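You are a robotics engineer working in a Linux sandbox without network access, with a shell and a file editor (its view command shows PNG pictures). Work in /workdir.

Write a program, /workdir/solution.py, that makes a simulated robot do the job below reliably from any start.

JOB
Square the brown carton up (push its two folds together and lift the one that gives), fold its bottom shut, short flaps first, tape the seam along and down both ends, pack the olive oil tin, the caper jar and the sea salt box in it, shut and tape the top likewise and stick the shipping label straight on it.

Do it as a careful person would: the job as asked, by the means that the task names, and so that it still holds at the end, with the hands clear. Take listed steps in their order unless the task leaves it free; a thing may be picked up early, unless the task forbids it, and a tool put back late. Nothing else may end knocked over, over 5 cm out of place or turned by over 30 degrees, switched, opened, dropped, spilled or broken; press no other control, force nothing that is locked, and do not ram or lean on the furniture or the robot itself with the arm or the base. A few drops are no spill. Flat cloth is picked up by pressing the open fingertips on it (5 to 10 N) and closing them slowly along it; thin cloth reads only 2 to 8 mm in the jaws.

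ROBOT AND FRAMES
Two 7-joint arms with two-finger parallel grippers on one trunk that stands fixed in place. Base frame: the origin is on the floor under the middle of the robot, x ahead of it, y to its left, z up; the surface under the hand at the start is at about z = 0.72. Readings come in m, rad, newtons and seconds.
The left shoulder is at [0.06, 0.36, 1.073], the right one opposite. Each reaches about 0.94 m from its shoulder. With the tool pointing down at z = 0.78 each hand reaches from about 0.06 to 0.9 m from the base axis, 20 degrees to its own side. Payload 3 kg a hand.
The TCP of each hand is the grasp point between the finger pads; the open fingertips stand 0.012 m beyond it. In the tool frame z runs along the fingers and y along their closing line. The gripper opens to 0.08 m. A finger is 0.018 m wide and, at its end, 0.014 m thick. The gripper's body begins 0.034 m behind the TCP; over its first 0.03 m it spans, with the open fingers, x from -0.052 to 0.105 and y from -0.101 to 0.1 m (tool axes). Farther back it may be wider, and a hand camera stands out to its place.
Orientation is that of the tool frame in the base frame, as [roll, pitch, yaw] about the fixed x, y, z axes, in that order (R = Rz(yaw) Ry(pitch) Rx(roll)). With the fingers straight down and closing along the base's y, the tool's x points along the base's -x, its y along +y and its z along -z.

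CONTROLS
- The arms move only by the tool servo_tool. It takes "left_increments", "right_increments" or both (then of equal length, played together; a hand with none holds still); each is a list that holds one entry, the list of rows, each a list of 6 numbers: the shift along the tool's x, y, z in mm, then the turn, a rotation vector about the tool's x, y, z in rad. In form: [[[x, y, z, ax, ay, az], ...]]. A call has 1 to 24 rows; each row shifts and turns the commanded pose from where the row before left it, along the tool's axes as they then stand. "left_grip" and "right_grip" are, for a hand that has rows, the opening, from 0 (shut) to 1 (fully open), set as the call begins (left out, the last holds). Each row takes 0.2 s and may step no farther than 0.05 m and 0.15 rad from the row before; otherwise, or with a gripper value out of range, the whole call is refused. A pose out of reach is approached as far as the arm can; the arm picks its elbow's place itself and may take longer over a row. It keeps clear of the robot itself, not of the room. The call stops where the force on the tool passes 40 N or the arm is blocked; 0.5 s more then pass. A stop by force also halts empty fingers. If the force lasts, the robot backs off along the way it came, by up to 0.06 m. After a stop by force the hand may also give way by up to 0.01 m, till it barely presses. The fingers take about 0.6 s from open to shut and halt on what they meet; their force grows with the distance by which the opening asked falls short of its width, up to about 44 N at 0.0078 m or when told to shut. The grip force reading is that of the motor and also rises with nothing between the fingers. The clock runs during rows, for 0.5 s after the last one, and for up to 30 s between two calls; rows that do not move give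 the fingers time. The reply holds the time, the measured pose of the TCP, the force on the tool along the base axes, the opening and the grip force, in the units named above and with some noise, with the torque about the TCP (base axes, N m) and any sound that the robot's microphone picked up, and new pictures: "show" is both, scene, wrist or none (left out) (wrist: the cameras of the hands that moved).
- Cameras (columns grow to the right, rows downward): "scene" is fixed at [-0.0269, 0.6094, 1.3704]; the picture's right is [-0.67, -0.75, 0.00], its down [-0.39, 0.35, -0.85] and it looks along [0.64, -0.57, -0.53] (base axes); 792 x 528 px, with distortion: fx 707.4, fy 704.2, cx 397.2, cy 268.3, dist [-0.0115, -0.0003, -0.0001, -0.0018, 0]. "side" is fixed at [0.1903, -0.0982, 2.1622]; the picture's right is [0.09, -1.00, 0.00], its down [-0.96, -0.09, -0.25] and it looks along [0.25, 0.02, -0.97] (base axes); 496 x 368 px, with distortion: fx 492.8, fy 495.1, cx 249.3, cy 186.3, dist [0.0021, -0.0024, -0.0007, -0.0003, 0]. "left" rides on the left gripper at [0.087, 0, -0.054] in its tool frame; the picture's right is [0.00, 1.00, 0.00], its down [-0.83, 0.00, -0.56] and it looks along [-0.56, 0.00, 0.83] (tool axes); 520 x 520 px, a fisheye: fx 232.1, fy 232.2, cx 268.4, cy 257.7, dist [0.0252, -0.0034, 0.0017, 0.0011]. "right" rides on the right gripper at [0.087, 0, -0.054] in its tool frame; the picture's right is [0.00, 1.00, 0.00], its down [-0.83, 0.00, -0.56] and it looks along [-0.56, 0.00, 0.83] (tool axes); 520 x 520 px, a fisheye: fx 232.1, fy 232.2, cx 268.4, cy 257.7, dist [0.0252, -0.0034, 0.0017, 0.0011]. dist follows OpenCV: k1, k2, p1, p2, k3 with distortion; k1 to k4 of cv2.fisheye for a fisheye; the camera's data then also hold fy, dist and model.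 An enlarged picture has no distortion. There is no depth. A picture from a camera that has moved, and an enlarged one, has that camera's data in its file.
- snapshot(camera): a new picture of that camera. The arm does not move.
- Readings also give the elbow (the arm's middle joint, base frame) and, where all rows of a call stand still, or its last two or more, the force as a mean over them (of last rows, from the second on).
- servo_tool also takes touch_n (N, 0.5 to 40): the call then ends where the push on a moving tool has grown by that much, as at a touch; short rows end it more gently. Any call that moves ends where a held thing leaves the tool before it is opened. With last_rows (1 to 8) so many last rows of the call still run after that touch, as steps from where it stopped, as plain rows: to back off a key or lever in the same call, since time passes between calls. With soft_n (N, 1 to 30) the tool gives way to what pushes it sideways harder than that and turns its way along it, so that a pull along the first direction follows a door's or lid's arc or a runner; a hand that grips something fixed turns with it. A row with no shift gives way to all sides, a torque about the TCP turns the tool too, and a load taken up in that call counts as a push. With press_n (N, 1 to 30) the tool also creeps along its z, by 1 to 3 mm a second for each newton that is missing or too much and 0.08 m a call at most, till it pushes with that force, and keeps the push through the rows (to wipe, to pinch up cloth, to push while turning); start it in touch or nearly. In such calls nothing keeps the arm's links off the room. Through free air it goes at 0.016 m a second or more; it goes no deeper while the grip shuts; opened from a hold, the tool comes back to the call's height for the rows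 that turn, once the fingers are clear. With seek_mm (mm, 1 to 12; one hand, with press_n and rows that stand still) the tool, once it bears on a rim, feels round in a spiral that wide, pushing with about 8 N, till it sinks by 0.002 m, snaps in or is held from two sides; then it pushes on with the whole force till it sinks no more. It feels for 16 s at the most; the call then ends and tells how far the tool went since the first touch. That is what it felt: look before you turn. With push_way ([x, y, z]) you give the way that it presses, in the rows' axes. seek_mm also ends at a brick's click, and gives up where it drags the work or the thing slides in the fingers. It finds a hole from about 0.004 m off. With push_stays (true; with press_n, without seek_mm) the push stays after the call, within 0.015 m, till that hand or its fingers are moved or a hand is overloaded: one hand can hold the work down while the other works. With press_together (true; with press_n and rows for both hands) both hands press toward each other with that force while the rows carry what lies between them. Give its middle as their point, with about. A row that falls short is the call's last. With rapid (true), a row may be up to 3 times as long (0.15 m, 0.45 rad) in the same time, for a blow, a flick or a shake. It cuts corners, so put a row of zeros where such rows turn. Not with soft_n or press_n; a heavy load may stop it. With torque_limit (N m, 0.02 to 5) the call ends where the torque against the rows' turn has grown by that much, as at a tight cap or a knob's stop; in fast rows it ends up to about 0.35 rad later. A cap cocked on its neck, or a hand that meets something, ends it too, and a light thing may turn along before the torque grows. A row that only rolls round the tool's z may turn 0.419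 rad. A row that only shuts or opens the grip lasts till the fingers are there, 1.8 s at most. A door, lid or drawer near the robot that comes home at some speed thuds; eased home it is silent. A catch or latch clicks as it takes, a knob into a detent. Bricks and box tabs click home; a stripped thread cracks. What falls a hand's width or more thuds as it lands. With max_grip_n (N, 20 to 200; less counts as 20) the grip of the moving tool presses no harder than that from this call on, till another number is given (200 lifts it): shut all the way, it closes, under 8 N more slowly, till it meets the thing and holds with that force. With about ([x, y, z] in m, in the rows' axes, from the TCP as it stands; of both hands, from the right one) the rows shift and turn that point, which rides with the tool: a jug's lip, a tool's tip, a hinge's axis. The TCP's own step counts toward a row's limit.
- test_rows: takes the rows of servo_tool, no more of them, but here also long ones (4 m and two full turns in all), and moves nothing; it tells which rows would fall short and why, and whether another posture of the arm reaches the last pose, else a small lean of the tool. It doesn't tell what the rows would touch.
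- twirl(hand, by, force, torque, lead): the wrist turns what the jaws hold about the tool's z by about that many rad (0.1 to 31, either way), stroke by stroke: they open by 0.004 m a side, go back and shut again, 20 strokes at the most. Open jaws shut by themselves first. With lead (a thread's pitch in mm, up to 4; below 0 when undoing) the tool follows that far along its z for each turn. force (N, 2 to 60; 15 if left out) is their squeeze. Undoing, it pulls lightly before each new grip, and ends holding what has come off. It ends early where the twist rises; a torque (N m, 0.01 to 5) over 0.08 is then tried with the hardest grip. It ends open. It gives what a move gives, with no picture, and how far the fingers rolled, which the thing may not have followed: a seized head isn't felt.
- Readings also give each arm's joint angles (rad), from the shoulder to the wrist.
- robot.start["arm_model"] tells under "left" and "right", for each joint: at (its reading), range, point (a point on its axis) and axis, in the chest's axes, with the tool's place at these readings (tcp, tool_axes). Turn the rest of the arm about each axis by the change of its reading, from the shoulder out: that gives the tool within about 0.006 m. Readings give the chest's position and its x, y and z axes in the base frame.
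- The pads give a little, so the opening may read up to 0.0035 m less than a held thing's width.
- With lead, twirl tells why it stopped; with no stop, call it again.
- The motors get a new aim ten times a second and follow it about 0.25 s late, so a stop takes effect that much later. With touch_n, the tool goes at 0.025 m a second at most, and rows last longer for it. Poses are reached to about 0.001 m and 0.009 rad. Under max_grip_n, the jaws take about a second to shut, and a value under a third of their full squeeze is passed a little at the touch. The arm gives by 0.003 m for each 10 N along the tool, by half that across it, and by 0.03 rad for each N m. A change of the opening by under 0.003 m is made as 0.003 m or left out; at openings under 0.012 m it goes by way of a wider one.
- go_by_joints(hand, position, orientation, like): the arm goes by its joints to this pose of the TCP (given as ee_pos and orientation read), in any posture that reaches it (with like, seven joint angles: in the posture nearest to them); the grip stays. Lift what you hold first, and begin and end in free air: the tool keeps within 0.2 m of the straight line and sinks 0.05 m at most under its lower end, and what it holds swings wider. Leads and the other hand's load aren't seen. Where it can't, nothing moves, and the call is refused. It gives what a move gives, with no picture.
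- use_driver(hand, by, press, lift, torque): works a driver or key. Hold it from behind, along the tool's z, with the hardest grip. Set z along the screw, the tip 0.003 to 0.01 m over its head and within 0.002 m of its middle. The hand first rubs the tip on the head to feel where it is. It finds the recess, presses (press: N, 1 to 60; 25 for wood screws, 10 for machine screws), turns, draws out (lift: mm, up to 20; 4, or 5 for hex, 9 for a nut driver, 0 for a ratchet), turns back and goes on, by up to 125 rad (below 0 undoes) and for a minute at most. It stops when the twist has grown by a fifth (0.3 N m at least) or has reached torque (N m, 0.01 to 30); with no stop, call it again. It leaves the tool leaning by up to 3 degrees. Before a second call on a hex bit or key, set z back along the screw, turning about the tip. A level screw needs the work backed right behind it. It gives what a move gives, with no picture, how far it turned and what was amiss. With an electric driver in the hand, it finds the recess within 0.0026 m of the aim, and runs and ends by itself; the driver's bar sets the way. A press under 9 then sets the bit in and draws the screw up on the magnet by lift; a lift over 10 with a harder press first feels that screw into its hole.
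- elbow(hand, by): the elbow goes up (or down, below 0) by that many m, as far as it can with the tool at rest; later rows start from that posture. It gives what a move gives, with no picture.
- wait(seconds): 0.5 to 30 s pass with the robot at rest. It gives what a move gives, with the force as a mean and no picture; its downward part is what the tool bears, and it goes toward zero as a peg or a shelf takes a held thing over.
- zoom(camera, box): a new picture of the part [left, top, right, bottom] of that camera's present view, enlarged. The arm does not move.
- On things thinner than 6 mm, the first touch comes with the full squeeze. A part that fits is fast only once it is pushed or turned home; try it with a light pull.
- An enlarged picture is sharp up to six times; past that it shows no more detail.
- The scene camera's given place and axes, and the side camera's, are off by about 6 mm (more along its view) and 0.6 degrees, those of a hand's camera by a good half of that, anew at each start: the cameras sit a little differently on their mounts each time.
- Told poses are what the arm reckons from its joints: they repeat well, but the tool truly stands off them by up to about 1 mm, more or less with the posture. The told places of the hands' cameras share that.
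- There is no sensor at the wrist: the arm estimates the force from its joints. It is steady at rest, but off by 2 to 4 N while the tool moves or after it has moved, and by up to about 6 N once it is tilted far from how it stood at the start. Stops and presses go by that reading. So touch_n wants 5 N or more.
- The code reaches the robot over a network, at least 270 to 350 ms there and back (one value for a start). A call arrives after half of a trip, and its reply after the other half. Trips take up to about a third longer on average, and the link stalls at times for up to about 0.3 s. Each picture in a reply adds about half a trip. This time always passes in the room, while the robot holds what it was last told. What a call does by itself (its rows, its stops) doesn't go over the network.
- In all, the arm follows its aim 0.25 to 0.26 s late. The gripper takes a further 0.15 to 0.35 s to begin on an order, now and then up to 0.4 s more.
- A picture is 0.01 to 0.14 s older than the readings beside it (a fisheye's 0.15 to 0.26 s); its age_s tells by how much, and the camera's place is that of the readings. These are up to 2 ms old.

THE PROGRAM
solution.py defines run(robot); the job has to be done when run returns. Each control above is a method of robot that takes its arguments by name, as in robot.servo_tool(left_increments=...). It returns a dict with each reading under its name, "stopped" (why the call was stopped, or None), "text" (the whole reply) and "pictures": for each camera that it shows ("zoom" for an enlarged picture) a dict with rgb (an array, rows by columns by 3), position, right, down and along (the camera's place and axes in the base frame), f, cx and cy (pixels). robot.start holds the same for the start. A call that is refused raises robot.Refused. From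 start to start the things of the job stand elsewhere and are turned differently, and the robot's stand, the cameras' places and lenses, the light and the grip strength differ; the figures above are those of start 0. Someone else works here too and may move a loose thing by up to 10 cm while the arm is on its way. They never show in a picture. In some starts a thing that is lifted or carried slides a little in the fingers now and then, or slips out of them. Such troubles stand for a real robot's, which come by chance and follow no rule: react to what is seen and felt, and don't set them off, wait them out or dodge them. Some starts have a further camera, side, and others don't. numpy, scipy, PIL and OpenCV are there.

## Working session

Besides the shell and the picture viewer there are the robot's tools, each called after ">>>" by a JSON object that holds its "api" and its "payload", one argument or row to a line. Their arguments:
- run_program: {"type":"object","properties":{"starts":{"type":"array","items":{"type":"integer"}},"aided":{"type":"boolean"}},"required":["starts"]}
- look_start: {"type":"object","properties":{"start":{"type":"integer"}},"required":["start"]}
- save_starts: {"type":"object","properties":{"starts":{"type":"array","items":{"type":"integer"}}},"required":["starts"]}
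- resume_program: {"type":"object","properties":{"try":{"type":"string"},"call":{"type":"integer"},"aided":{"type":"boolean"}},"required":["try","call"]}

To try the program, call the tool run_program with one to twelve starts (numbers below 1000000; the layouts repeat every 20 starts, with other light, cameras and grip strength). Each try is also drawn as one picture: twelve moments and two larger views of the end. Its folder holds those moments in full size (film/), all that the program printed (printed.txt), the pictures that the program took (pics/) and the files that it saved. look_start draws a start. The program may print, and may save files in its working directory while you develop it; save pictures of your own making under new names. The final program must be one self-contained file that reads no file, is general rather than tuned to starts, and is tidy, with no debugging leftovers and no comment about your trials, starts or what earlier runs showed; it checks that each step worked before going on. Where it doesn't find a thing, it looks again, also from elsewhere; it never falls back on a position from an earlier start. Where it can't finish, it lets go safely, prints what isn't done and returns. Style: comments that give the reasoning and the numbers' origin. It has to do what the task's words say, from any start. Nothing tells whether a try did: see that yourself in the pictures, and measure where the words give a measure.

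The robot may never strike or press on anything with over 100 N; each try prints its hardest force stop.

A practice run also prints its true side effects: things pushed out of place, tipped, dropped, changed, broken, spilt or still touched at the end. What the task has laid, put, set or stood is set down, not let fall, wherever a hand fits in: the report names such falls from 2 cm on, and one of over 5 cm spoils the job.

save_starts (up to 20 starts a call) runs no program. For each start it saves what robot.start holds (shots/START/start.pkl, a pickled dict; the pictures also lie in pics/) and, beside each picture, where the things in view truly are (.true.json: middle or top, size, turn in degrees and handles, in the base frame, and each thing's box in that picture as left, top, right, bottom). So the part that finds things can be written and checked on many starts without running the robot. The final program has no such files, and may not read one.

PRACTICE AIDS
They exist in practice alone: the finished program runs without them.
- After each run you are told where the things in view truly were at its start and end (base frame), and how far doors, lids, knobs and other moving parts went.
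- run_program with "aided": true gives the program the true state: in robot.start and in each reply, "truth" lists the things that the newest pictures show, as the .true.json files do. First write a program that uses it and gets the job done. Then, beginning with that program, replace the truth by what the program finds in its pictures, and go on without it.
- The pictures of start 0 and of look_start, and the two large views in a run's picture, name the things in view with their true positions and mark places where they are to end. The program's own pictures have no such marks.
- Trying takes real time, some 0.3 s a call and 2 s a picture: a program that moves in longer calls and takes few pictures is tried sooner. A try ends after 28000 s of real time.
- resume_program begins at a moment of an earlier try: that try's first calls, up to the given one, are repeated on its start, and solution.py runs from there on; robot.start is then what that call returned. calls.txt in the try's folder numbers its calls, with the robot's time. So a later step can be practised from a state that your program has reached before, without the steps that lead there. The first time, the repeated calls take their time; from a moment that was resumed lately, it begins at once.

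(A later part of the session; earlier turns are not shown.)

```bash
cd /workdir/dev; sed -n 1,400p src/f_job.py
```

```text
# ---------------------------------------------------------------- the job

# The ways that the carton stands, in their order: its model, the height of its Place, how far the
# numbers of its shape (rise, or skew and bends) may be from what is expected, and the shapes that it rests in.
Posture = collections.namedtuple('Posture', 'model z spread shapes')
SHUT = (0, 90, 90, 90, 90)
POSTURES = {'lying': Posture(lying_carton, TABLE, (8,), ((2,), (22,), (40,), (59,))),
            'upended': Posture(standing_carton(RIM_UPENDED, 0), RIM_UPENDED, (6, 15, 10, 15, 10),
                               ((31, 0, 0, 0, 0), (0, 82, 0, 82, 0), (0, 88, 45, 88, 45), SHUT)),
            'on end': Posture(carton_on_end, TABLE + END, (4, 4, 4, 4), ((0, 0, 0, 0),)),
            'upright': Posture(standing_carton(RIM_UPRIGHT, 90), RIM_UPRIGHT, (2, 15, 10, 15, 10),
                               ((0, 0, 0, 0, 0), (0, 0, -77, 0, -77), (0, 55, 0, 55, 0), (0, 60, 25, 60, 25), SHUT))}
TRIES = 4


class Job:
    def __init__(self, robot):
        self.arms, self.clouds, self.eyes = Arms(robot), Clouds(), {}
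        self.room = self.posture = self.box = self.shape = self.last_views = None
        self.station = self.packing_place = self.wanted = None
        self.put_back = None                    # while something is held: how to be rid of it safely
        self.doubted = None                     # where the carton stood when it last seemed to have moved

    # ------------------------------------------------------------ troubles

    def do(self, name, step):
        """Do a step; after a trouble, let go, look where things are now and do it again from there."""
        postures = list(POSTURES)[list(POSTURES).index(self.posture):][:2] if self.posture else []
        self.doubted = None
        for attempt in range(TRIES):
            try:
                if attempt and postures:
                    self.find_carton(postures)
                return step()
            except Trouble as trouble:
                print(f'{name}: {trouble}')
                self.let_go()
        raise Trouble(f'{name} failed {TRIES} times')

    def let_go(self):
        arms = self.arms
        put_back, self.put_back = self.put_back, None
        try:
            if put_back:
                put_back()
        except Trouble:
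            self.set_down(*(hand for hand in HANDS if arms.reading[hand + '_finger_force'] > 10))
        for hand in HANDS:
            with contextlib.suppress(Trouble):
                if arms.aim[hand][0][2] < CLEAR - 0.1:
                    arms.move(**{hand: backed(arms.aim[hand], 0.05)}, step=0.01)
        # One arm may be in the other's way till it has risen itself.
        for hand in HANDS * 2:
            with contextlib.suppress(Trouble):
                arms.rise(hand)

    def set_down(self, *hands):
        """Lower what these hands hold till it bears on something, and open them."""
        arms = self.arms
        with contextlib.suppress(Trouble):
            if hands:
                drop = TABLE + 0.02 - min(arms.aim[hand][0][2] for hand in hands)
                arms.move(**{hand: raised(arms.aim[hand], drop) for hand in hands}, step=0.005, touch_n=7)
        for hand in hands:
            arms.grip(hand, min(OPEN, arms.opening(hand) + 0.025))

    # ------------------------------------------------------------ looking

    def view(self, hand):
        picture = self.arms.call('snapshot', camera=hand)['pictures'][hand]
        if hand not in self.eyes:
            self.eyes[hand] = Eye(picture['rgb'])
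        return View(picture, self.eyes[hand])

    def views_round(self, point, hands=HANDS):
        """Pictures of a point from the left and from the right; the hand that is over it makes way first."""
        self.arms.rise(*hands)
        for hand in sorted(hands, key=lambda hand: math.dist(self.arms.aim[hand][0][:2], point[:2])):
            self.arms.ease(hand, vantage(point, 35 + 90 * SIDE[hand]))
        return [self.view(hand) for hand in hands]

    def seek(self, what, find, hand, near):
        """find(views) from over the place where a thing was, and failing that from higher up and other sides."""
        bearing = math.degrees(math.atan2(*(SHOULDER[hand] - near)[1::-1]))
        for turn, out, up in ((0, 0.06, 0.24), (0, 0.12, 0.4), (60, 0.1, 0.36), (-60, 0.1, 0.36)):
            pose = vantage(vec(*near[:2], TABLE), bearing + turn, out, up, lean=0)
            while not within_reach(hand, pose) and out < 0.4:
                out += 0.02
                pose = vantage(vec(*near[:2], TABLE), bearing + turn, out, up, lean=0)
            with contextlib.suppress(Trouble):
                self.arms.ease(hand, pose)
            view = self.view(hand)
            place = find([view])
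            if place:
                return place, view
        raise Trouble(f'the {what} is nowhere to be seen')

    def expect(self, posture, place, shape):
        self.posture, self.box, self.shape = posture, place.level(POSTURES[posture].z), vec(*shape)

    def carton_blocks(self):
        return POSTURES[self.posture].model(vec(*self.box.numbers, *self.shape))

    def carton_solid(self):
        corners = self.box.local(dots(self.carton_blocks(), 1))
        low, high = corners.min(0), corners.max(0)
        return prism(self.box.shifted(*(low + high)[:2] / 2), *(high - low)[:2] / 2, self.box.origin[2] + high[2])

    def locate(self, posture, guess, views):
        # Shut flaps show no edges of their own, and those of the tape would mislead them.
        spread = np.where(guess[3:] > 89, 0.01, posture.spread)
        return fit(posture.model, guess, (0.02, 0.02, 5, *spread), views, 'card', reaches=(16, 12, 8, 5, 3, 2, 2))

    def see_carton(self, hands=HANDS, views=None):
        """Measure the carton, which has to be about as expected; returns the views."""
        corners = dots(self.carton_blocks(), 1)
        views = views or self.views_round(vec(*corners.mean(0)[:2], np.clip(corners[:, 2].max(), TABLE + 0.05, RIM_UPENDED)), hands)
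        numbers, agree = self.locate(POSTURES[self.posture], vec(*self.box.numbers, *self.shape), views)
        if agree < 0.43:
            raise Trouble('the carton is not as expected')
        self.expect(self.posture, Place(*numbers[:3]), numbers[3:])
        self.last_views = views
        return views

    def find_carton(self, postures):
        """Search for the carton in these postures: round where it was, then round the middle of the table."""
        room = self.room
        for near in (self.box, Place(room.front + 0.2, (room.left + room.right) / 2, self.box.yaw)):
            views = self.views_round(vec(*near.origin[:2], RIM_UPENDED))
            found = [(*self.locate(POSTURES[name], guess, views), name) for name in postures for shape in POSTURES[name].shapes
                     for guess in (vec(*near.numbers, *shape), *likeliest(POSTURES[name].model, shape, near, views))]
            numbers, agree, name = max(found, key=lambda result: result[1])
            if agree > 0.45:
                self.expect(name, Place(*numbers[:3]), numbers[3:])
                self.see_carton()
                return
        raise Trouble('the carton is nowhere to be seen')

    def check_carton(self, *hands):
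        """Look from where these hands are: someone may have moved the carton while they were on their way.

        So near, a picture shows little of it. A doubt is therefore raised only once for a place, which is then measured anew.
        """
        views, expected = [self.view(hand) for hand in hands], vec(*self.box.numbers, *self.shape)
        numbers, agree = fit(POSTURES[self.posture].model, expected, (0.01, 0.01, 3, *np.ones_like(self.shape)),
                             views, 'card', reaches=(12, 6, 3, 2))
        shifted = agree > 0.45 and Place(*numbers[:3]).apart(self.box) > 0.008
        if shifted or agree < 0.33 or bare_share(self.carton_blocks(), views) > 0.3:
            if not self.doubted or self.doubted.apart(self.box) > 0.004:
                self.doubted = self.box
                raise Trouble('the carton seems to have been moved')

    def hover(self, grip, **poses):
        self.arms.go(grip=grip, rest=1, **poses)
        self.check_carton(*poses)

    def survey(self):
        arms = self.arms
        arms.go(left=(vec(0.55, 0.1, 1.2), down(0)), right=(vec(0.55, -0.4, 1.2), down(0)), grip=OPEN, rest=1)
        wide = [self.view(hand) for hand in HANDS]
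        self.room = room = Room(*find_table(wide))
        middle = vec(room.front + 0.2, (room.left + room.right) / 2, TABLE)
        flat = (find_flat_carton(wide[:1], room.on_table) or find_flat_carton(wide[1:], room.on_table)
                or self.seek('carton', lambda views: find_flat_carton(views, room.on_table), RIGHT, middle)[0])
        # Seen with the hands turned in several ways, the carton tells how the cameras sit on them.
        near = self.views_round(flat.at(0, -HALF_W, 0.05))
        for eye in self.eyes.values():
            eye.mount[:] = 0
        numbers, agree = fit(lying_carton, vec(*flat.numbers, 2), (0.02, 0.02, 5, 0.1), wide + near, 'card', calibrate=True)
        if agree < 0.6:
            raise Trouble('the pictures of the carton do not agree')
        self.expect('lying', Place(*numbers[:3]), numbers[3:])

        def found(what, find, hand, aside):
            place = find(wide[hand == RIGHT:][:1]) or find(wide + near)
            if not place:
                arms.park(LEFT if hand == RIGHT else RIGHT)
                place = self.seek(what, find, hand, middle + vec(0.08, aside, 0))[0]
            return place
        room.gun = found('tape gun', lambda views: find_gun(views, room.on_table), RIGHT, -0.28)
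        room.label = found('label', lambda views: find_label(views, room.on_table), LEFT, 0.15)
        for name in GOODS:
            room.goods[name] = found(name, lambda views: find_good(name, views, room.on_table), LEFT, 0.28)
        room.goods[TIN] = spout_ahead(room.goods[TIN], wide + near)
        room.leaflet = find_leaflet(wide[1], room) or find_leaflet(wide[0], room)
        bottom, top = plan_bottom(room, self.clouds), plan_top(room, self.clouds)
        if bottom.choice is None or top.choice is None:
            raise Trouble('there is no room to tape the carton')
        self.station, self.packing_place = bottom.choice, top.choice
        plans = bottom, top, plan_short_flaps(room, self.clouds, self.station), plan_clamping(room, self.clouds, self.station)
        self.wanted = np.vstack([plan.points for plan in plans if plan.choice])

    # ------------------------------------------------------------ the goods

    def cleared(self, planner, *arguments):
        """The planner's choice, with the goods that are in its way set aside."""
        self.room.stuck = set()
        while True:
            plan = planner(self.room, *arguments)
            if plan.choice is None:
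                raise Trouble(f'there is no room ({planner.__name__})')
            stuck = next((name for name in plan.blocking if not self.set_aside(name, plan.points)), None)
            if not stuck:
                return plan.choice
            self.room.stuck.add(stuck)

    def see_good(self, name):
        goods = self.room.goods
        self.arms.park(RIGHT)
        place, view = self.seek(name, lambda views: find_good(name, views, self.room.on_table), LEFT, goods[name].origin)
        goods[name] = Place(*place.origin[:2], wrap(place.yaw, goods[name].yaw, 180))
        if name == TIN:
            goods[name] = spout_ahead(goods[name], [view])
        return view

    def take(self, name, view, grip, packing):
        """Grip the good that was just found in this view, and lift it off the table."""
        arms, goods = self.arms, self.room.goods
        pose = good_grip(name, goods[name], *grip, packing)
        arms.go(left=raised(pose, 0.2), grip=0.074)
        # Someone may move it while the hand is on its way, so the last look is from 12 mm over it.
        for height in (0.09, PACKING[name].depth + 0.012):
            arms.move(left=raised(pose, height), step=0.02, rest=2)
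            place = refit(good_model(name, GOODS[name]), goods[name], GOOD_TINTS[name], view, self.view(LEFT))
            if not place:
                raise Trouble(f'the {name} has been moved')
            goods[name], pose = place, good_grip(name, place, *grip, packing)
        if arms.move(left=pose, step=CREEP, touch_n=7)['stopped']:
            raise Trouble(f'a finger met something at the {name}')
        self.put_back = lambda: self.put_on_table(name, good_grip(name, place, *grip[:2], 0, packing), CARRY)
        arms.grip(LEFT, 0, max_grip_n=PACKING[name].force)
        arms.move(left=raised(pose, 0.03), step=0.01)
        self.check_held(name)

    def check_held(self, name):
        if abs(self.arms.opening(LEFT) - GOODS[name][1]) > 0.006:
            self.put_back = None
            self.arms.grip(LEFT, 0.074, max_grip_n=200)
            raise Trouble(f'the {name} is not between the fingers')

    def put(self, name, way, height, early):
        """Carry a good over at that height and set it down along way.

        If it has slid in the fingers it touches before the way's end, but by no more than early.
        """
        arms = self.arms
        arms.move(left=raised(arms.aim[LEFT], height - arms.aim[LEFT][0][2]), step=0.03)
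        self.check_held(name)
        arms.go(left=raised(way[0], height - way[0][0][2]), step=0.03, turn=0.1)
        self.check_held(name)
        arms.move(left=way[0], step=0.015, touch_n=12)
        arms.move(left=way[1:], step=CREEP, turn=0.03, touch_n=10)
        self.check_held(name)
        if arms.pose(LEFT)[0][2] > way[-1][0][2] + early:
            arms.move(left=way[0], step=0.01)
            raise Trouble(f'the {name} met something on its way down')
        self.put_back = None
        arms.grip(LEFT, GOODS[name][1] + 0.007, max_grip_n=200)
        arms.move(left=way[0], step=0.01)
        arms.rise(LEFT)

    def put_on_table(self, name, pose, height, early=math.inf):
        self.put(name, [raised(pose, 0.05), raised(pose, 0.001)], height, early)

    def set_aside(self, name, needed):
        """Move a good off the needed points; False if it can't be taken or has nowhere to go."""
        room = self.room
        view = self.see_good(name)
        grip = plan_pick(room, name, self.carton_solid(), False).choice
        spot = grip and plan_parking(room, name, grip, self.carton_solid(), needed, self.wanted, self.packing_place).choice
        if spot:
            self.take(name, view, grip, False)
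            self.put_on_table(name, good_grip(name, spot, *grip[:2], 0, False), TABLE + 0.2, 0.016)
            room.goods[name] = spot
        return bool(spot)

    def pack(self, name):
        room = self.room
        # On a second try it may be in the carton already.
        if not lies_in(name, self.box, self.last_views):
            view = self.see_good(name)
            plan = plan_pick(room, name, open_carton(self.box), True)
            if plan.choice is None or plan.blocking:
                if plan.choice is None:
                    self.set_aside(name, dots(self.carton_blocks()))
                self.cleared(plan_pick, name, open_carton(self.box), True)
                view = self.see_good(name)
                plan = plan_pick(room, name, open_carton(self.box), True)
            if plan.choice is None or plan.blocking:
                raise Trouble(f'the hand does not fit at the {name}')
            self.take(name, view, plan.choice, True)
            box = self.box
            self.put(name, [top_grip(box.shifted(x, 0), TABLE + z, lean) for x, z, lean in PACKING[name].way], CARRY, 0.014)
            # A wall may hide it, but it was held down to the floor, so it is in there unless the carton was elsewhere.
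            views = self.see_carton()
            if self.box.apart(box) > 0.02 and not lies_in(name, self.box, views):
                raise Trouble(f'the {name} is not in the carton')
        del room.goods[name]

    # ------------------------------------------------------------ squaring and turning

    def slide_flat(self):
        """Slide the flat carton, under both hands, to where they fit at its folds."""
        arms = self.arms
        for _ in range(5):
            goal = self.cleared(plan_squaring, self.clouds, self.box)
            flat = self.box
            if goal.apart(flat) < 0.001 and abs(goal.yaw - flat.yaw) < 1:
                return
            stance = self.cleared(plan_sliding, flat, goal)

            def hands(s, at):
                return sliding(at[0], s, stance, at[1])
            self.hover(OPEN, left=hands(1, (flat, 0.1)), right=hands(-1, (flat, 0.1)))
            arms.both(hands, [(flat, 0.02)], step=0.02, rest=1)
            self.check_carton(*HANDS)
            arms.both(hands, [(flat, 0)], step=CREEP, rest=1)
            arms.both(hands, [(place, 0) for place in between(flat, goal, 5)[1:]], step=0.01, turn=0.05, rest=1)
            arms.both(hands, [(goal, 0.02)], step=0.01)
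            self.box = goal
            self.see_carton()
        raise Trouble('the flat carton does not slide')

    def square(self):
        arms = self.arms
        if self.shape[0] < 6:
            self.slide_flat()
        start = self.shape[0]
        if start >= 45:
            return
        flat = self.box.shifted(0, drift(start))

        def hands(s, at):
            return squaring(flat, *at)[s < 0]
        self.hover(0.05, left=raised(hands(1, (start, 0.021)), 0.1), right=raised(hands(-1, (start, 0.021)), 0.1))
        arms.both(lambda s, z: raised(hands(s, (start, 0.021)), z), [0.02], step=0.02, rest=1)
        self.check_carton(*HANDS)
        arms.both(hands, [(start, 0.021)], step=0.005)
        arms.both(hands, [(start, 0)], step=0.002, rest=2)
        # The creases spring back by half, so the walls go to 121 degrees to rest at about 60.
        rises = [rise for rise in (*range(3, 10), *range(10, 71, 2), *range(73, 122, 3)) if rise > start]
        arms.both(hands, [(rise, 0) for rise in (*rises, *range(118, 69, -3), 67, 64, 62, 60)])
        arms.move(left=moved(arms.aim[LEFT], flat.y * 0.02 + Z * 0.01),
                  right=moved(arms.aim[RIGHT], -flat.y * 0.03 - Z * 0.005), step=CREEP)
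        arms.move(left=moved(arms.aim[LEFT], flat.y * 0.02 + Z * 0.15), right=moved(arms.aim[RIGHT], -flat.y * 0.03 + Z * 0.08))
        self.expect('lying', flat.shifted(0, -SQUARE_DRIFT), [59])
        self.see_carton()
        if self.shape[0] < 45:
            raise Trouble('the carton did not rise')

    def pinch_flap(self):
        self.put_back = lambda: self.set_down(LEFT)
        self.arms.grip(LEFT, 0)
        self.check_flap()

    def check_flap(self):
        if not 0.0015 < self.arms.opening(LEFT) < 0.008:
            self.put_back = None
            self.arms.grip(LEFT, 0.03)
            raise Trouble('the flap is not between the fingers')

    def tip_over(self, middle, point, end):
        """Pinch the level flap at point and swing the carton under the hand, from middle to end."""
        arms = self.arms
        arms.park(RIGHT)
        arms.ease(LEFT, (vec(max(point[0] - 0.03, 0.38), max(point[1] + 0.1, -0.1), CLEAR), down(-90)))
        way = quarter_turn(middle, end)
        for swing in SWINGS:
            pinch = level_pinch(middle, point, swing)
            before = moved(pinch, -middle.x * 0.045)
            approach = [(before[0] + middle.axes @ vec(-0.02, 0.1, 0.15), rot(middle.y, 40) @ pinch[1]), before]
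            if arms.can(LEFT, [*approach, pinch, *carried(pinch, middle.origin, way)]):
                break
        else:
            raise Trouble('the arm cannot turn the carton from where it is')
        self.hover(0.04, left=approach)
        arms.move(left=pinch, step=SLOW)
        self.pinch_flap()
        poses = carried(pinch, middle.origin, way)
        for part in (poses[:2], poses[2:]):
            arms.move(left=part, step=0.018, turn=0.1)
            self.check_flap()
        arms.move(left=raised(arms.aim[LEFT], -0.011), step=0.003, rest=1)
        self.put_back = None
        arms.grip(LEFT, 0.03)
        arms.move(left=raised(arms.aim[LEFT], 0.05), step=0.02)

    def upend(self):
        if self.posture != 'lying':
            return
        self.square()
        goal = self.cleared(plan_short_flaps, self.clouds, self.station)
        flat, rise = self.box, math.radians(self.shape[0])
        lean = vec(0, -math.cos(rise), math.sin(rise)) * HALF_W
        middle = flat.shifted(0, lean[1]).level(TABLE + BOARD + lean[2])
        point = flat.at(*(2 * lean + vec(0.021 - HEIGHT / 2 - FLAP, 0.017, 1.5 * BOARD)))
        self.tip_over(middle, point, goal.shifted(0, 0, -90).level(RIM_UPENDED - HEIGHT / 2))
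        self.expect('upended', goal, [90 - self.shape[0], 0, 0, 0, 0])
        self.see_carton()
```

```bash
cd /workdir/dev; sed -n 400,764p src/f_job.py
```

```text
        self.see_carton()

    def nudge(self, goal):
        """Turn the carton on the spot and push it across its seam, between the fingers of both hands."""
        arms, box = self.arms, self.box
        goal = goal.level(box.origin[2])
        turned = Place(*box.origin[:2], goal.yaw, box.origin[2])
        self.hover(OPEN, left=raised(nudging(box, 1, 0.04), 0.12), right=raised(nudging(box, -1, 0.04), 0.12))
        arms.both(lambda s, gap: nudging(box, s, gap), [0.02], step=0.02)
        arms.both(lambda s, gap: nudging(box, s, gap), [0.001], step=CREEP)
        arms.both(lambda s, place: nudging(place, s, 0), between(box, turned, 12) + [goal], step=0.01, rest=1)
        arms.both(lambda s, gap: nudging(goal, s, gap), [0.02], step=0.01)
        self.box = goal
        self.see_carton()

    def lay_on_end(self):
        arms = self.arms
        if self.posture != 'upended':
            return
        self.nudge(self.cleared(plan_clamping, self.clouds, self.box))
        goal = self.cleared(plan_on_end, self.clouds, self.box)
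        box = self.box
        arms.go(left=raised(clamping(box, 1, 0.04), 0.12), right=raised(clamping(box, -1, 0.04), 0.12), grip=0.05)
        arms.both(lambda s, gap: clamping(box, s, gap), [0.02], step=0.025)
        # 5 mm into each wall make 8 N, which hold the empty carton.
        arms.both(lambda s, gap: clamping(box, s, gap), [-0.005], step=0.003, rest=2)
        self.put_back = lambda: self.set_down(*HANDS)
        middle = box.level(RIM_UPENDED - HEIGHT / 2)
        way = quarter_turn(middle, goal.level(TABLE + END))
        arms.move(**{hand: carried(arms.aim[hand], middle.origin, way) for hand in HANDS}, step=0.014, turn=0.09)
        arms.move(**{hand: raised(arms.aim[hand], -0.012) for hand in HANDS}, step=0.003, rest=1)
        self.put_back = None
        arms.move(**{hand: [moved(arms.aim[hand], goal.y * SIDE[hand] * 0.025),
                            moved(arms.aim[hand], goal.y * SIDE[hand] * 0.06 + Z * 0.15)] for hand in HANDS}, step=0.025)
        self.expect('on end', goal, [0, 0, 0, 0])
        self.see_carton()

    def stand_up(self):
        if self.posture != 'on end':
            return
        self.packing_place = goal = self.cleared(plan_top, self.clouds)
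        for name, place in list(self.room.goods.items()):
            if crowding(self.room, name, place, goal) > 8:
                self.set_aside(name, sweep(self.clouds.top, goal)())
        point = self.box.at(0.016 - HEIGHT / 2 + SHORT_DROP - FLAP, 0, HALF_L + BOARD / 2)
        self.tip_over(self.box, point, goal.shifted(0, 0, 3).level(TABLE + BOARD + HEIGHT / 2))
        self.expect('upright', goal, [0, 0, 0, 0, 0])
        self.see_carton()

    # ------------------------------------------------------------ flaps

    def fold_bottom_short(self):
        arms, box = self.arms, self.box

        def hands(s, at):
            return short_push(box, s, *at)
        self.hover(OPEN, left=raised(hands(1, (0, 0.04)), 0.12), right=raised(hands(-1, (0, 0.04)), 0.12))
        arms.both(hands, [(0, 0.03)], step=0.03)
        arms.both(hands, [(0, 0)], step=0.005)
        # A crease keeps 55 % of its bend, so they go to 150 degrees to rest nearly level.
        arms.both(hands, [(bend, 0) for bend in (*range(3, 31, 3), *range(35, 151, 5))], rest=2)
        arms.both(hands, [(bend, 0.002) for bend in range(145, 49, -8)])
        self.expect('upended', box, [0, 82, 0, 82, 0])
        self.see_carton()
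        if min(self.shape[1], self.shape[3]) < 45 or abs(self.shape[0]) > 10:
            raise Trouble('the short flaps did not fold')

    def shift_to_station(self):
        arms = self.arms
        goal = self.cleared(plan_bottom, self.clouds).level(RIM_UPENDED)
        pinch = upright_pinch(self.box, 1)
        arms.park(RIGHT)
        self.hover(0.04, left=raised(pinch, 0.1))
        arms.move(left=pinch, step=SLOW)
        self.pinch_flap()
        arms.move(left=raised(upright_pinch(goal, 1), 0.001), step=0.015, turn=0.08, rest=1)
        self.put_back = None
        arms.grip(LEFT, 0.04)
        self.box = goal
        self.see_carton()
        if self.box.apart(goal) > 0.015 or abs(self.box.yaw - goal.yaw) > 5:
            raise Trouble('the carton did not come along')

    def splay(self):
        """Bend the long flaps outward, out of the way of the hand that packs."""
        arms, box = self.arms, self.box

        def hands(s, at):
            return splaying(box, s, *at)
        self.hover(0.06, left=raised(hands(1, (0, 0)), 0.1), right=raised(hands(-1, (0, 0)), 0.1))
        arms.both(lambda s, z: raised(hands(s, (0, 0.018)), z), [0.04], step=0.02)
        arms.both(hands, [(0, 0.018), *((bend, 0) for bend in (*range(0, -31, -3), *range(-35, -141, -5)))], step=0.005, rest=2)
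        arms.both(hands, [(bend, 0.003) for bend in range(-140, -59, 8)], step=0.02)
        self.expect('upright', box, [0, 0, -77, 0, -77])
        self.see_carton()
        if max(self.shape[2], self.shape[4]) > -60:
            raise Trouble('the long flaps did not stay out')

    def unsplay(self):
        arms, box = self.arms, self.box
        start = min(self.shape[2], self.shape[4])

        def hands(s, at):
            return unsplaying(box, s, *at)
        self.hover(0.06, left=raised(hands(1, (start, 0.015)), 0.15), right=raised(hands(-1, (start, 0.015)), 0.15))
        arms.both(lambda s, z: raised(hands(s, (start, 0.015)), z), [0.04])
        arms.both(hands, [(start, 0.015)], step=0.008)
        # They spring back by 25 degrees.
        arms.both(hands, [(bend, 0) for bend in (*np.arange(start, 23, 4), 24)], step=0.005, rest=2)
        arms.both(hands, [(bend, 0) for bend in range(24, -25, -8)])
        self.expect('upright', box, [0, 0, -2, 0, -2])
        self.see_carton()
        if min(self.shape[2], self.shape[4]) < -25:
            raise Trouble('the long flaps did not come up')

    def fold_top_short(self):
        arms, box = self.arms, self.box
        # The near flap can go deep, over the jar; the far one meets the salt box soon after 100 degrees.
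        for hand, other, s, deepest in ((LEFT, RIGHT, -1, 112), (RIGHT, LEFT, 1, 101)):
            arms.park(other)
            arms.go(**{hand: short_press(box, s, 0, 0.08)}, grip=0)
            arms.move(**{hand: short_press(box, s, 0, 0.015)}, step=0.02)
            arms.move(**{hand: short_press(box, s, 0)}, step=0.003)
            arms.move(**{hand: [short_press(box, s, bend) for bend in (*range(2, 41, 2), *range(43, deepest + 1, 3))]}, rest=2)
            arms.move(**{hand: [*(short_press(box, s, bend, 0.003) for bend in range(deepest, 45, -8)), short_press(box, s, 45, 0.1)]})
        self.expect('upright', box, [0, 52, -2, 58, -2])
        self.see_carton()
        if min(self.shape[1], self.shape[3]) < 35:
            raise Trouble('the short flaps did not fold')

    def fold_long(self):
        """Shut the long flaps over the short ones; ends with the left hand holding both down."""
        arms, box = self.arms, self.box
        bends = (0, *range(2, 39, 2))
        arms.go(right=moved(long_press(box, -1, 0, 0.1), -box.y * 0.14), grip=0.06)
        # The long flaps jam on short ones that are not level, so the left hand holds those down at first.
        held = bool(max(self.shape[2], self.shape[4]) < 25)
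        self.hover(OPEN, left=hold_short(box, 0.12, 0.01, 18))
        if held:
            arms.move(left=hold_short(box, 0.055, 0.01, 18), step=0.02)
            arms.move(left=[hold_short(box, 0.006, 0.008, 18), hold_short(box, 0.004, -0.005, 18), hold_short(box, 0, -0.005, 5),
                            hold_short(box, -0.006)], step=0.005, turn=0.05)
        arms.move(right=[moved(long_press(box, -1, 0, 0.02), -box.y * 0.05), long_press(box, -1, 0, 0.015)])
        arms.move(right=[long_press(box, -1, bend) for bend in bends], step=0.003)
        arms.move(left=[hold_short(box, 0.07)] * held + [moved(hold_short(box, 0.12), box.y * 0.04)], step=0.02)
        arms.move(left=long_press(box, 1, 0, 0.012), grip=0.06)
        arms.move(left=[long_press(box, 1, bend) for bend in bends], step=0.003)
        arms.both(lambda s, bend: long_press(box, s, bend), range(41, 93, 3), rest=2)
        hold = hold_long(box, -0.008)

        def letting_go(s):
            return [*(long_press(box, s, bend, 0.004) for bend in range(85, 34, -8)), moved(long_press(box, s, 35, 0.03), box.y * s * 0.03)]
        if self.posture == 'upended':
            # The empty carton stays put only if the hold comes down evenly on both flaps.
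            arms.move(left=letting_go(1), right=letting_go(-1))
            arms.go(left=hold_long(box, 0.14), right=moved(arms.aim[RIGHT], Z * 0.1 - box.y * 0.1), grip=OPEN)
            arms.move(left=hold_long(box, 0.06), step=0.02)
            arms.move(left=hold, step=0.005, rest=2)
        else:
            # The top's short flaps would push the long ones open again, so the right hand keeps its flap down meanwhile.
            arms.move(right=moved(long_press(box, -1, 92), box.axes @ vec(0.045, -0.012, 0)), step=0.008)
            arms.move(left=letting_go(1))
            arms.go(left=backed(hold, 0.12), grip=OPEN)
            arms.move(left=backed(hold, 0.03), step=0.01)
            arms.move(left=hold, step=CREEP, rest=2)
            arms.move(right=[backed(arms.aim[RIGHT], 0.05), raised(backed(arms.aim[RIGHT], 0.08), 0.12)], step=0.02)
        self.expect(self.posture, box, SHUT)
        self.see_carton([RIGHT])

    # ------------------------------------------------------------ tape and label

    def take_gun(self):
        """The left hand holds the flaps meanwhile, so this step looks after its own second tries."""
        arms, room = self.arms, self.room
        for _ in range(TRIES):
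            room.gun, view = self.seek('tape gun', lambda views: find_gun(views, room.on_table), RIGHT, room.gun.at(0.08, 0))
            arms.go(right=raised(self.gun_grip(), 0.2), grip=0.04)
            # Someone may move it while the hand is on its way, so the last look is from 15 mm over its roll.
            for height in (0.11, 0.055):
                arms.move(right=raised(self.gun_grip(), height), step=0.02, rest=2)
                place = refit(gun_model, room.gun, 'red', view, self.view(RIGHT))
                if not place:
                    break
                room.gun = place
            if not place or arms.move(right=raised(self.gun_grip(), 0.008), step=CREEP, touch_n=8)['stopped']:
                continue
            arms.move(right=self.gun_grip(), step=CREEP)
            self.put_back = self.put_gun
            arms.grip(RIGHT, 0)
            for height, step in ((0.04, 0.008), (0.3, 0.025)):
                if self.has_gun():
                    arms.move(right=raised(self.gun_grip(), height), step=step)
            if self.has_gun():
                return
            self.put_back = None
            arms.grip(RIGHT, 0.04)
        raise Trouble('the tape gun does not stay between the fingers')

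    def gun_grip(self):
        return holding((self.room.gun.origin, self.room.gun.axes), GUN_GRASP)

    def has_gun(self):
        """Its handle is 22 mm thick; a gun that is twisted in the jaws forces them apart."""
        return 0.018 < self.arms.opening(RIGHT) < 0.0255

    def put_gun(self):
        arms, pose = self.arms, self.gun_grip()
        arms.rise(RIGHT)
        if arms.opening(RIGHT) > 0.018:
            arms.go(right=raised(pose, 0.36), step=0.03, turn=0.1)
            arms.move(right=raised(pose, 0.06), step=0.03)
            arms.move(right=raised(pose, 0.001), step=0.005, touch_n=10)
        self.put_back = None
        arms.grip(RIGHT, 0.04)
        arms.rise(RIGHT)

    def roll_tape(self):
        """One strip: up the far end, along the seam and down the near end.

        The tape sticks under about 4 N. A push on an end wall twists the long gun and forces
        the jaws apart, by 5 degrees in the weakest grip, so such a grip aims deeper.
        """
        arms, box, r = self.arms, self.box, ROLLER_R
        give = np.interp(arms.reading['right_finger_force'], [21, 36], [0.007, 0])

        def gun(x, z, lean):
            return holding(gun_at(box, x, z, lean), GUN_GRASP)
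        arms.go(right=[moved(gun(0.06, 0.11, -10), -box.y * 0.1), gun(END + 0.01, 0.07, -12), gun(END + r + 0.012, 0.02, -18)],
                step=0.03, turn=0.1)
        if not self.has_gun():
            raise Trouble('the tape gun slipped')
        arms.move(right=gun(END + r + 0.012, -0.04, -25), step=0.02)
        arms.move(right=gun(END + r - 0.009, -0.04, -25), step=0.003, rest=2)
        arms.heard = ''
        # The roller clears the step at the ends of the flaps: pushed ahead of the hand, it would jam there.
        arms.move(right=[gun(END + r - 0.009 - give, -0.004, -25), gun(END + r - 0.006 - give, 0.006, -24),
                         gun(END + 0.004 - give / 3, r + 0.005, -20), gun(END - 0.012, r + 0.005, -12),
                         gun(END - 0.018, r - 0.004, -10), gun(0.05, r - 0.004, -5)], step=0.005, rest=2)
        if 'rip' not in arms.heard:
            raise Trouble('the tape did not come off the roll')
        # The first 55 mm of tape hold the flaps, so the left hand can make way.
        arms.move(left=hold_long(box, 0.04), step=0.01)
        arms.go(left=[moved(hold_long(box, 0.08), box.y * 0.15), moved(hold_side(box, 0.08), box.y * 0.1), hold_side(box, 0.015)])
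        arms.move(left=hold_side(box, -0.008), step=0.003, rest=2)
        arms.move(right=[gun(-0.04, r - 0.004, 15), gun(0.01 - END, r - 0.004, 30)], step=0.008)
        # On the near end the gun leans far over, which keeps its blade off the tape and halves the twist.
        wall = -END - r
        arms.move(right=[gun(wall + r / 2, r - 0.005, 40), gun(wall - 0.004, 0.002, 54), gun(wall - 0.005, -0.006, 72),
                         gun(wall + 0.004 + give / 3, -0.008, 72), gun(wall + 0.004 + give * 0.7, -0.05, 72)],
                  step=0.0035, turn=0.08, rest=2)
        # Leaning back brings the blade onto the tape; failing that, it tears as the gun leaves.
        arms.heard = ''
        for lean in (48, 43, 39, 36):
            arms.move(right=gun(wall + 0.0055 + give * 1.3, -0.05, lean), step=0.006, turn=0.05, rest=2)
            if 'snap' in arms.heard:
                break
        arms.move(right=gun(-END - 0.03, -0.05, lean), step=CREEP)
        arms.move(right=[gun(-END - 0.04, 0.05, 30), moved(gun(-END, 0.08, 0), -box.y * 0.2)], step=0.03, turn=0.1)
        arms.move(left=hold_side(box, 0.05), step=0.02)

    def shut_and_tape(self):
        arms = self.arms
        if min(self.shape[2], self.shape[4]) < 80:
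            self.fold_long()
        else:
            arms.park(RIGHT)
            arms.go(left=hold_long(self.box, 0.1), grip=OPEN)
            arms.move(left=hold_long(self.box, 0.02), step=0.02)
            arms.move(left=hold_long(self.box, -0.008), step=CREEP, rest=2)
        self.take_gun()
        self.roll_tape()
        arms.park(LEFT)
        self.put_gun()
        for hand in HANDS:
            arms.ease(hand, vantage(self.box.at(SIDE[hand] * 0.09, 0), self.box.yaw + 135 - 90 * SIDE[hand], 0.11, 0.16, 20))
        views = self.see_carton(views=[self.view(hand) for hand in HANDS])
        seam, *legs = tape_cover(self.box, views)
        if seam < 0.85 or min(legs) < 0.03:
            raise Trouble(f'the tape covers {seam:.0%} of the seam and runs {min(legs) * 1000:.0f} mm down one end')

    def label_spot(self):
        """As on the leaflet, the label goes lengthwise in the middle of one half of the top; this is its far end."""
        return self.box.shifted(LABEL_L / 2, HALF_W + BOARD - LABEL_W / 2)

    def label_on_top(self):
        views, z = self.see_carton(), RIM_UPRIGHT + BOARD
        guess = self.label_spot().shifted(-LABEL_L / 2, 0).numbers
        found = best_fit([(label_model(z), guess)], views, 'white', (0.02, 0.02, 5), 0.5)
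        return Place(*found[0]) if found else find_label(views, lambda x, y: Place(x, y, 0).apart(self.box) < END, z)

    def take_label(self):
        arms, room = self.arms, self.room
        goal = self.cleared(plan_labelling, self.clouds, self.box)
        if goal is not self.box:
            self.nudge(goal)
        arms.park(RIGHT)
        room.label, _ = self.seek('label', lambda views: find_label(views, room.on_table), LEFT, room.label.origin)
        fetch, pull = label_way(room.label)
        arms.go(left=[raised(fetch[0], 0.15), fetch[0]], grip=0.04)
        arms.move(left=fetch[1], step=0.01)
        arms.move(left=fetch[2:], step=0.005, rest=1)
        arms.grip(LEFT, 0)
        arms.move(left=pull, step=0.005)

    def lay_label(self):
        """The label hangs at 47 degrees: its far end touches first, and then the hand lets it down."""
        arms, spot = self.arms, self.label_spot()

        def laying(x, z, pitch):
            return label_pinch(spot, x, 0, z, pitch)
        arms.go(left=laying(-0.067, 0.11, 35), step=0.02, turn=0.07, rest=3)
        arms.move(left=[laying(-0.067, 0.069, 35), laying(-0.078, 0.054, 35), laying(-0.086, 0.038, 40),
                        laying(-0.089, 0.025, 48), laying(-0.088, 0.017, 55)], step=CREEP, turn=0.04, rest=2)
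        arms.grip(LEFT, 0.012)
        arms.move(left=laying(-0.118, 0.02, 55), step=0.003, rest=2)
        arms.move(left=[laying(-0.135, 0.035, 55), laying(-0.135, 0.1, 70)], step=0.01)

    def stick_label(self):
        arms = self.arms
        # On a second try the label may be between the fingers or on the carton already.
        if arms.opening(LEFT) > 0.003 and not self.label_on_top():
            self.take_label()
        if arms.opening(LEFT) < 0.003:
            arms.park(RIGHT)
            self.lay_label()
        for x in (-0.019, -0.057, -0.09):
            pressing = top_grip(self.label_spot().shifted(x, 0), RIM_UPRIGHT - 0.003, 0)
            arms.go(left=raised(pressing, 0.04), grip=0.03, step=0.03)
            arms.move(left=raised(pressing, 0.02), step=0.01)
            arms.move(left=pressing, step=CREEP, rest=2)
            arms.move(left=raised(pressing, 0.04), step=0.01)
        label = self.label_on_top()
        if not label:
            raise Trouble('the label is not on the carton')
        askew = abs(wrap(label.yaw - self.box.yaw, period=180))
        if askew > 4:
            print(f'The label sits {askew:.0f} degrees askew; it cannot be peeled off again.')

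    def steps(self):
        return [('finding the things', self.survey),
                ('squaring the carton', self.square),
                ('turning its bottom up', self.upend),
                ('folding the short bottom flaps', self.fold_bottom_short),
                ('moving it to where it is taped', self.shift_to_station),
                ('shutting and taping the bottom', self.shut_and_tape),
                ('laying it on its end', self.lay_on_end),
                ('standing it on its bottom', self.stand_up),
                ('opening the top', self.splay),
                *((f'packing the {name}', lambda name=name: self.pack(name)) for name in GOODS),
                ('raising the long top flaps', self.unsplay),
                ('folding the short top flaps', self.fold_top_short),
                ('shutting and taping the top', self.shut_and_tape),
                ('sticking the label on', self.stick_label)]


def run(robot):
    job = Job(robot)
    steps = job.steps()
    for k, (name, step) in enumerate(steps):
        try:
            job.do(name, step)
        except Trouble as trouble:
            print(f'{trouble}. Not done: ' + ', '.join(name for name, _ in steps[k:]))
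            return
    print('The carton is packed, taped and labelled.')
```

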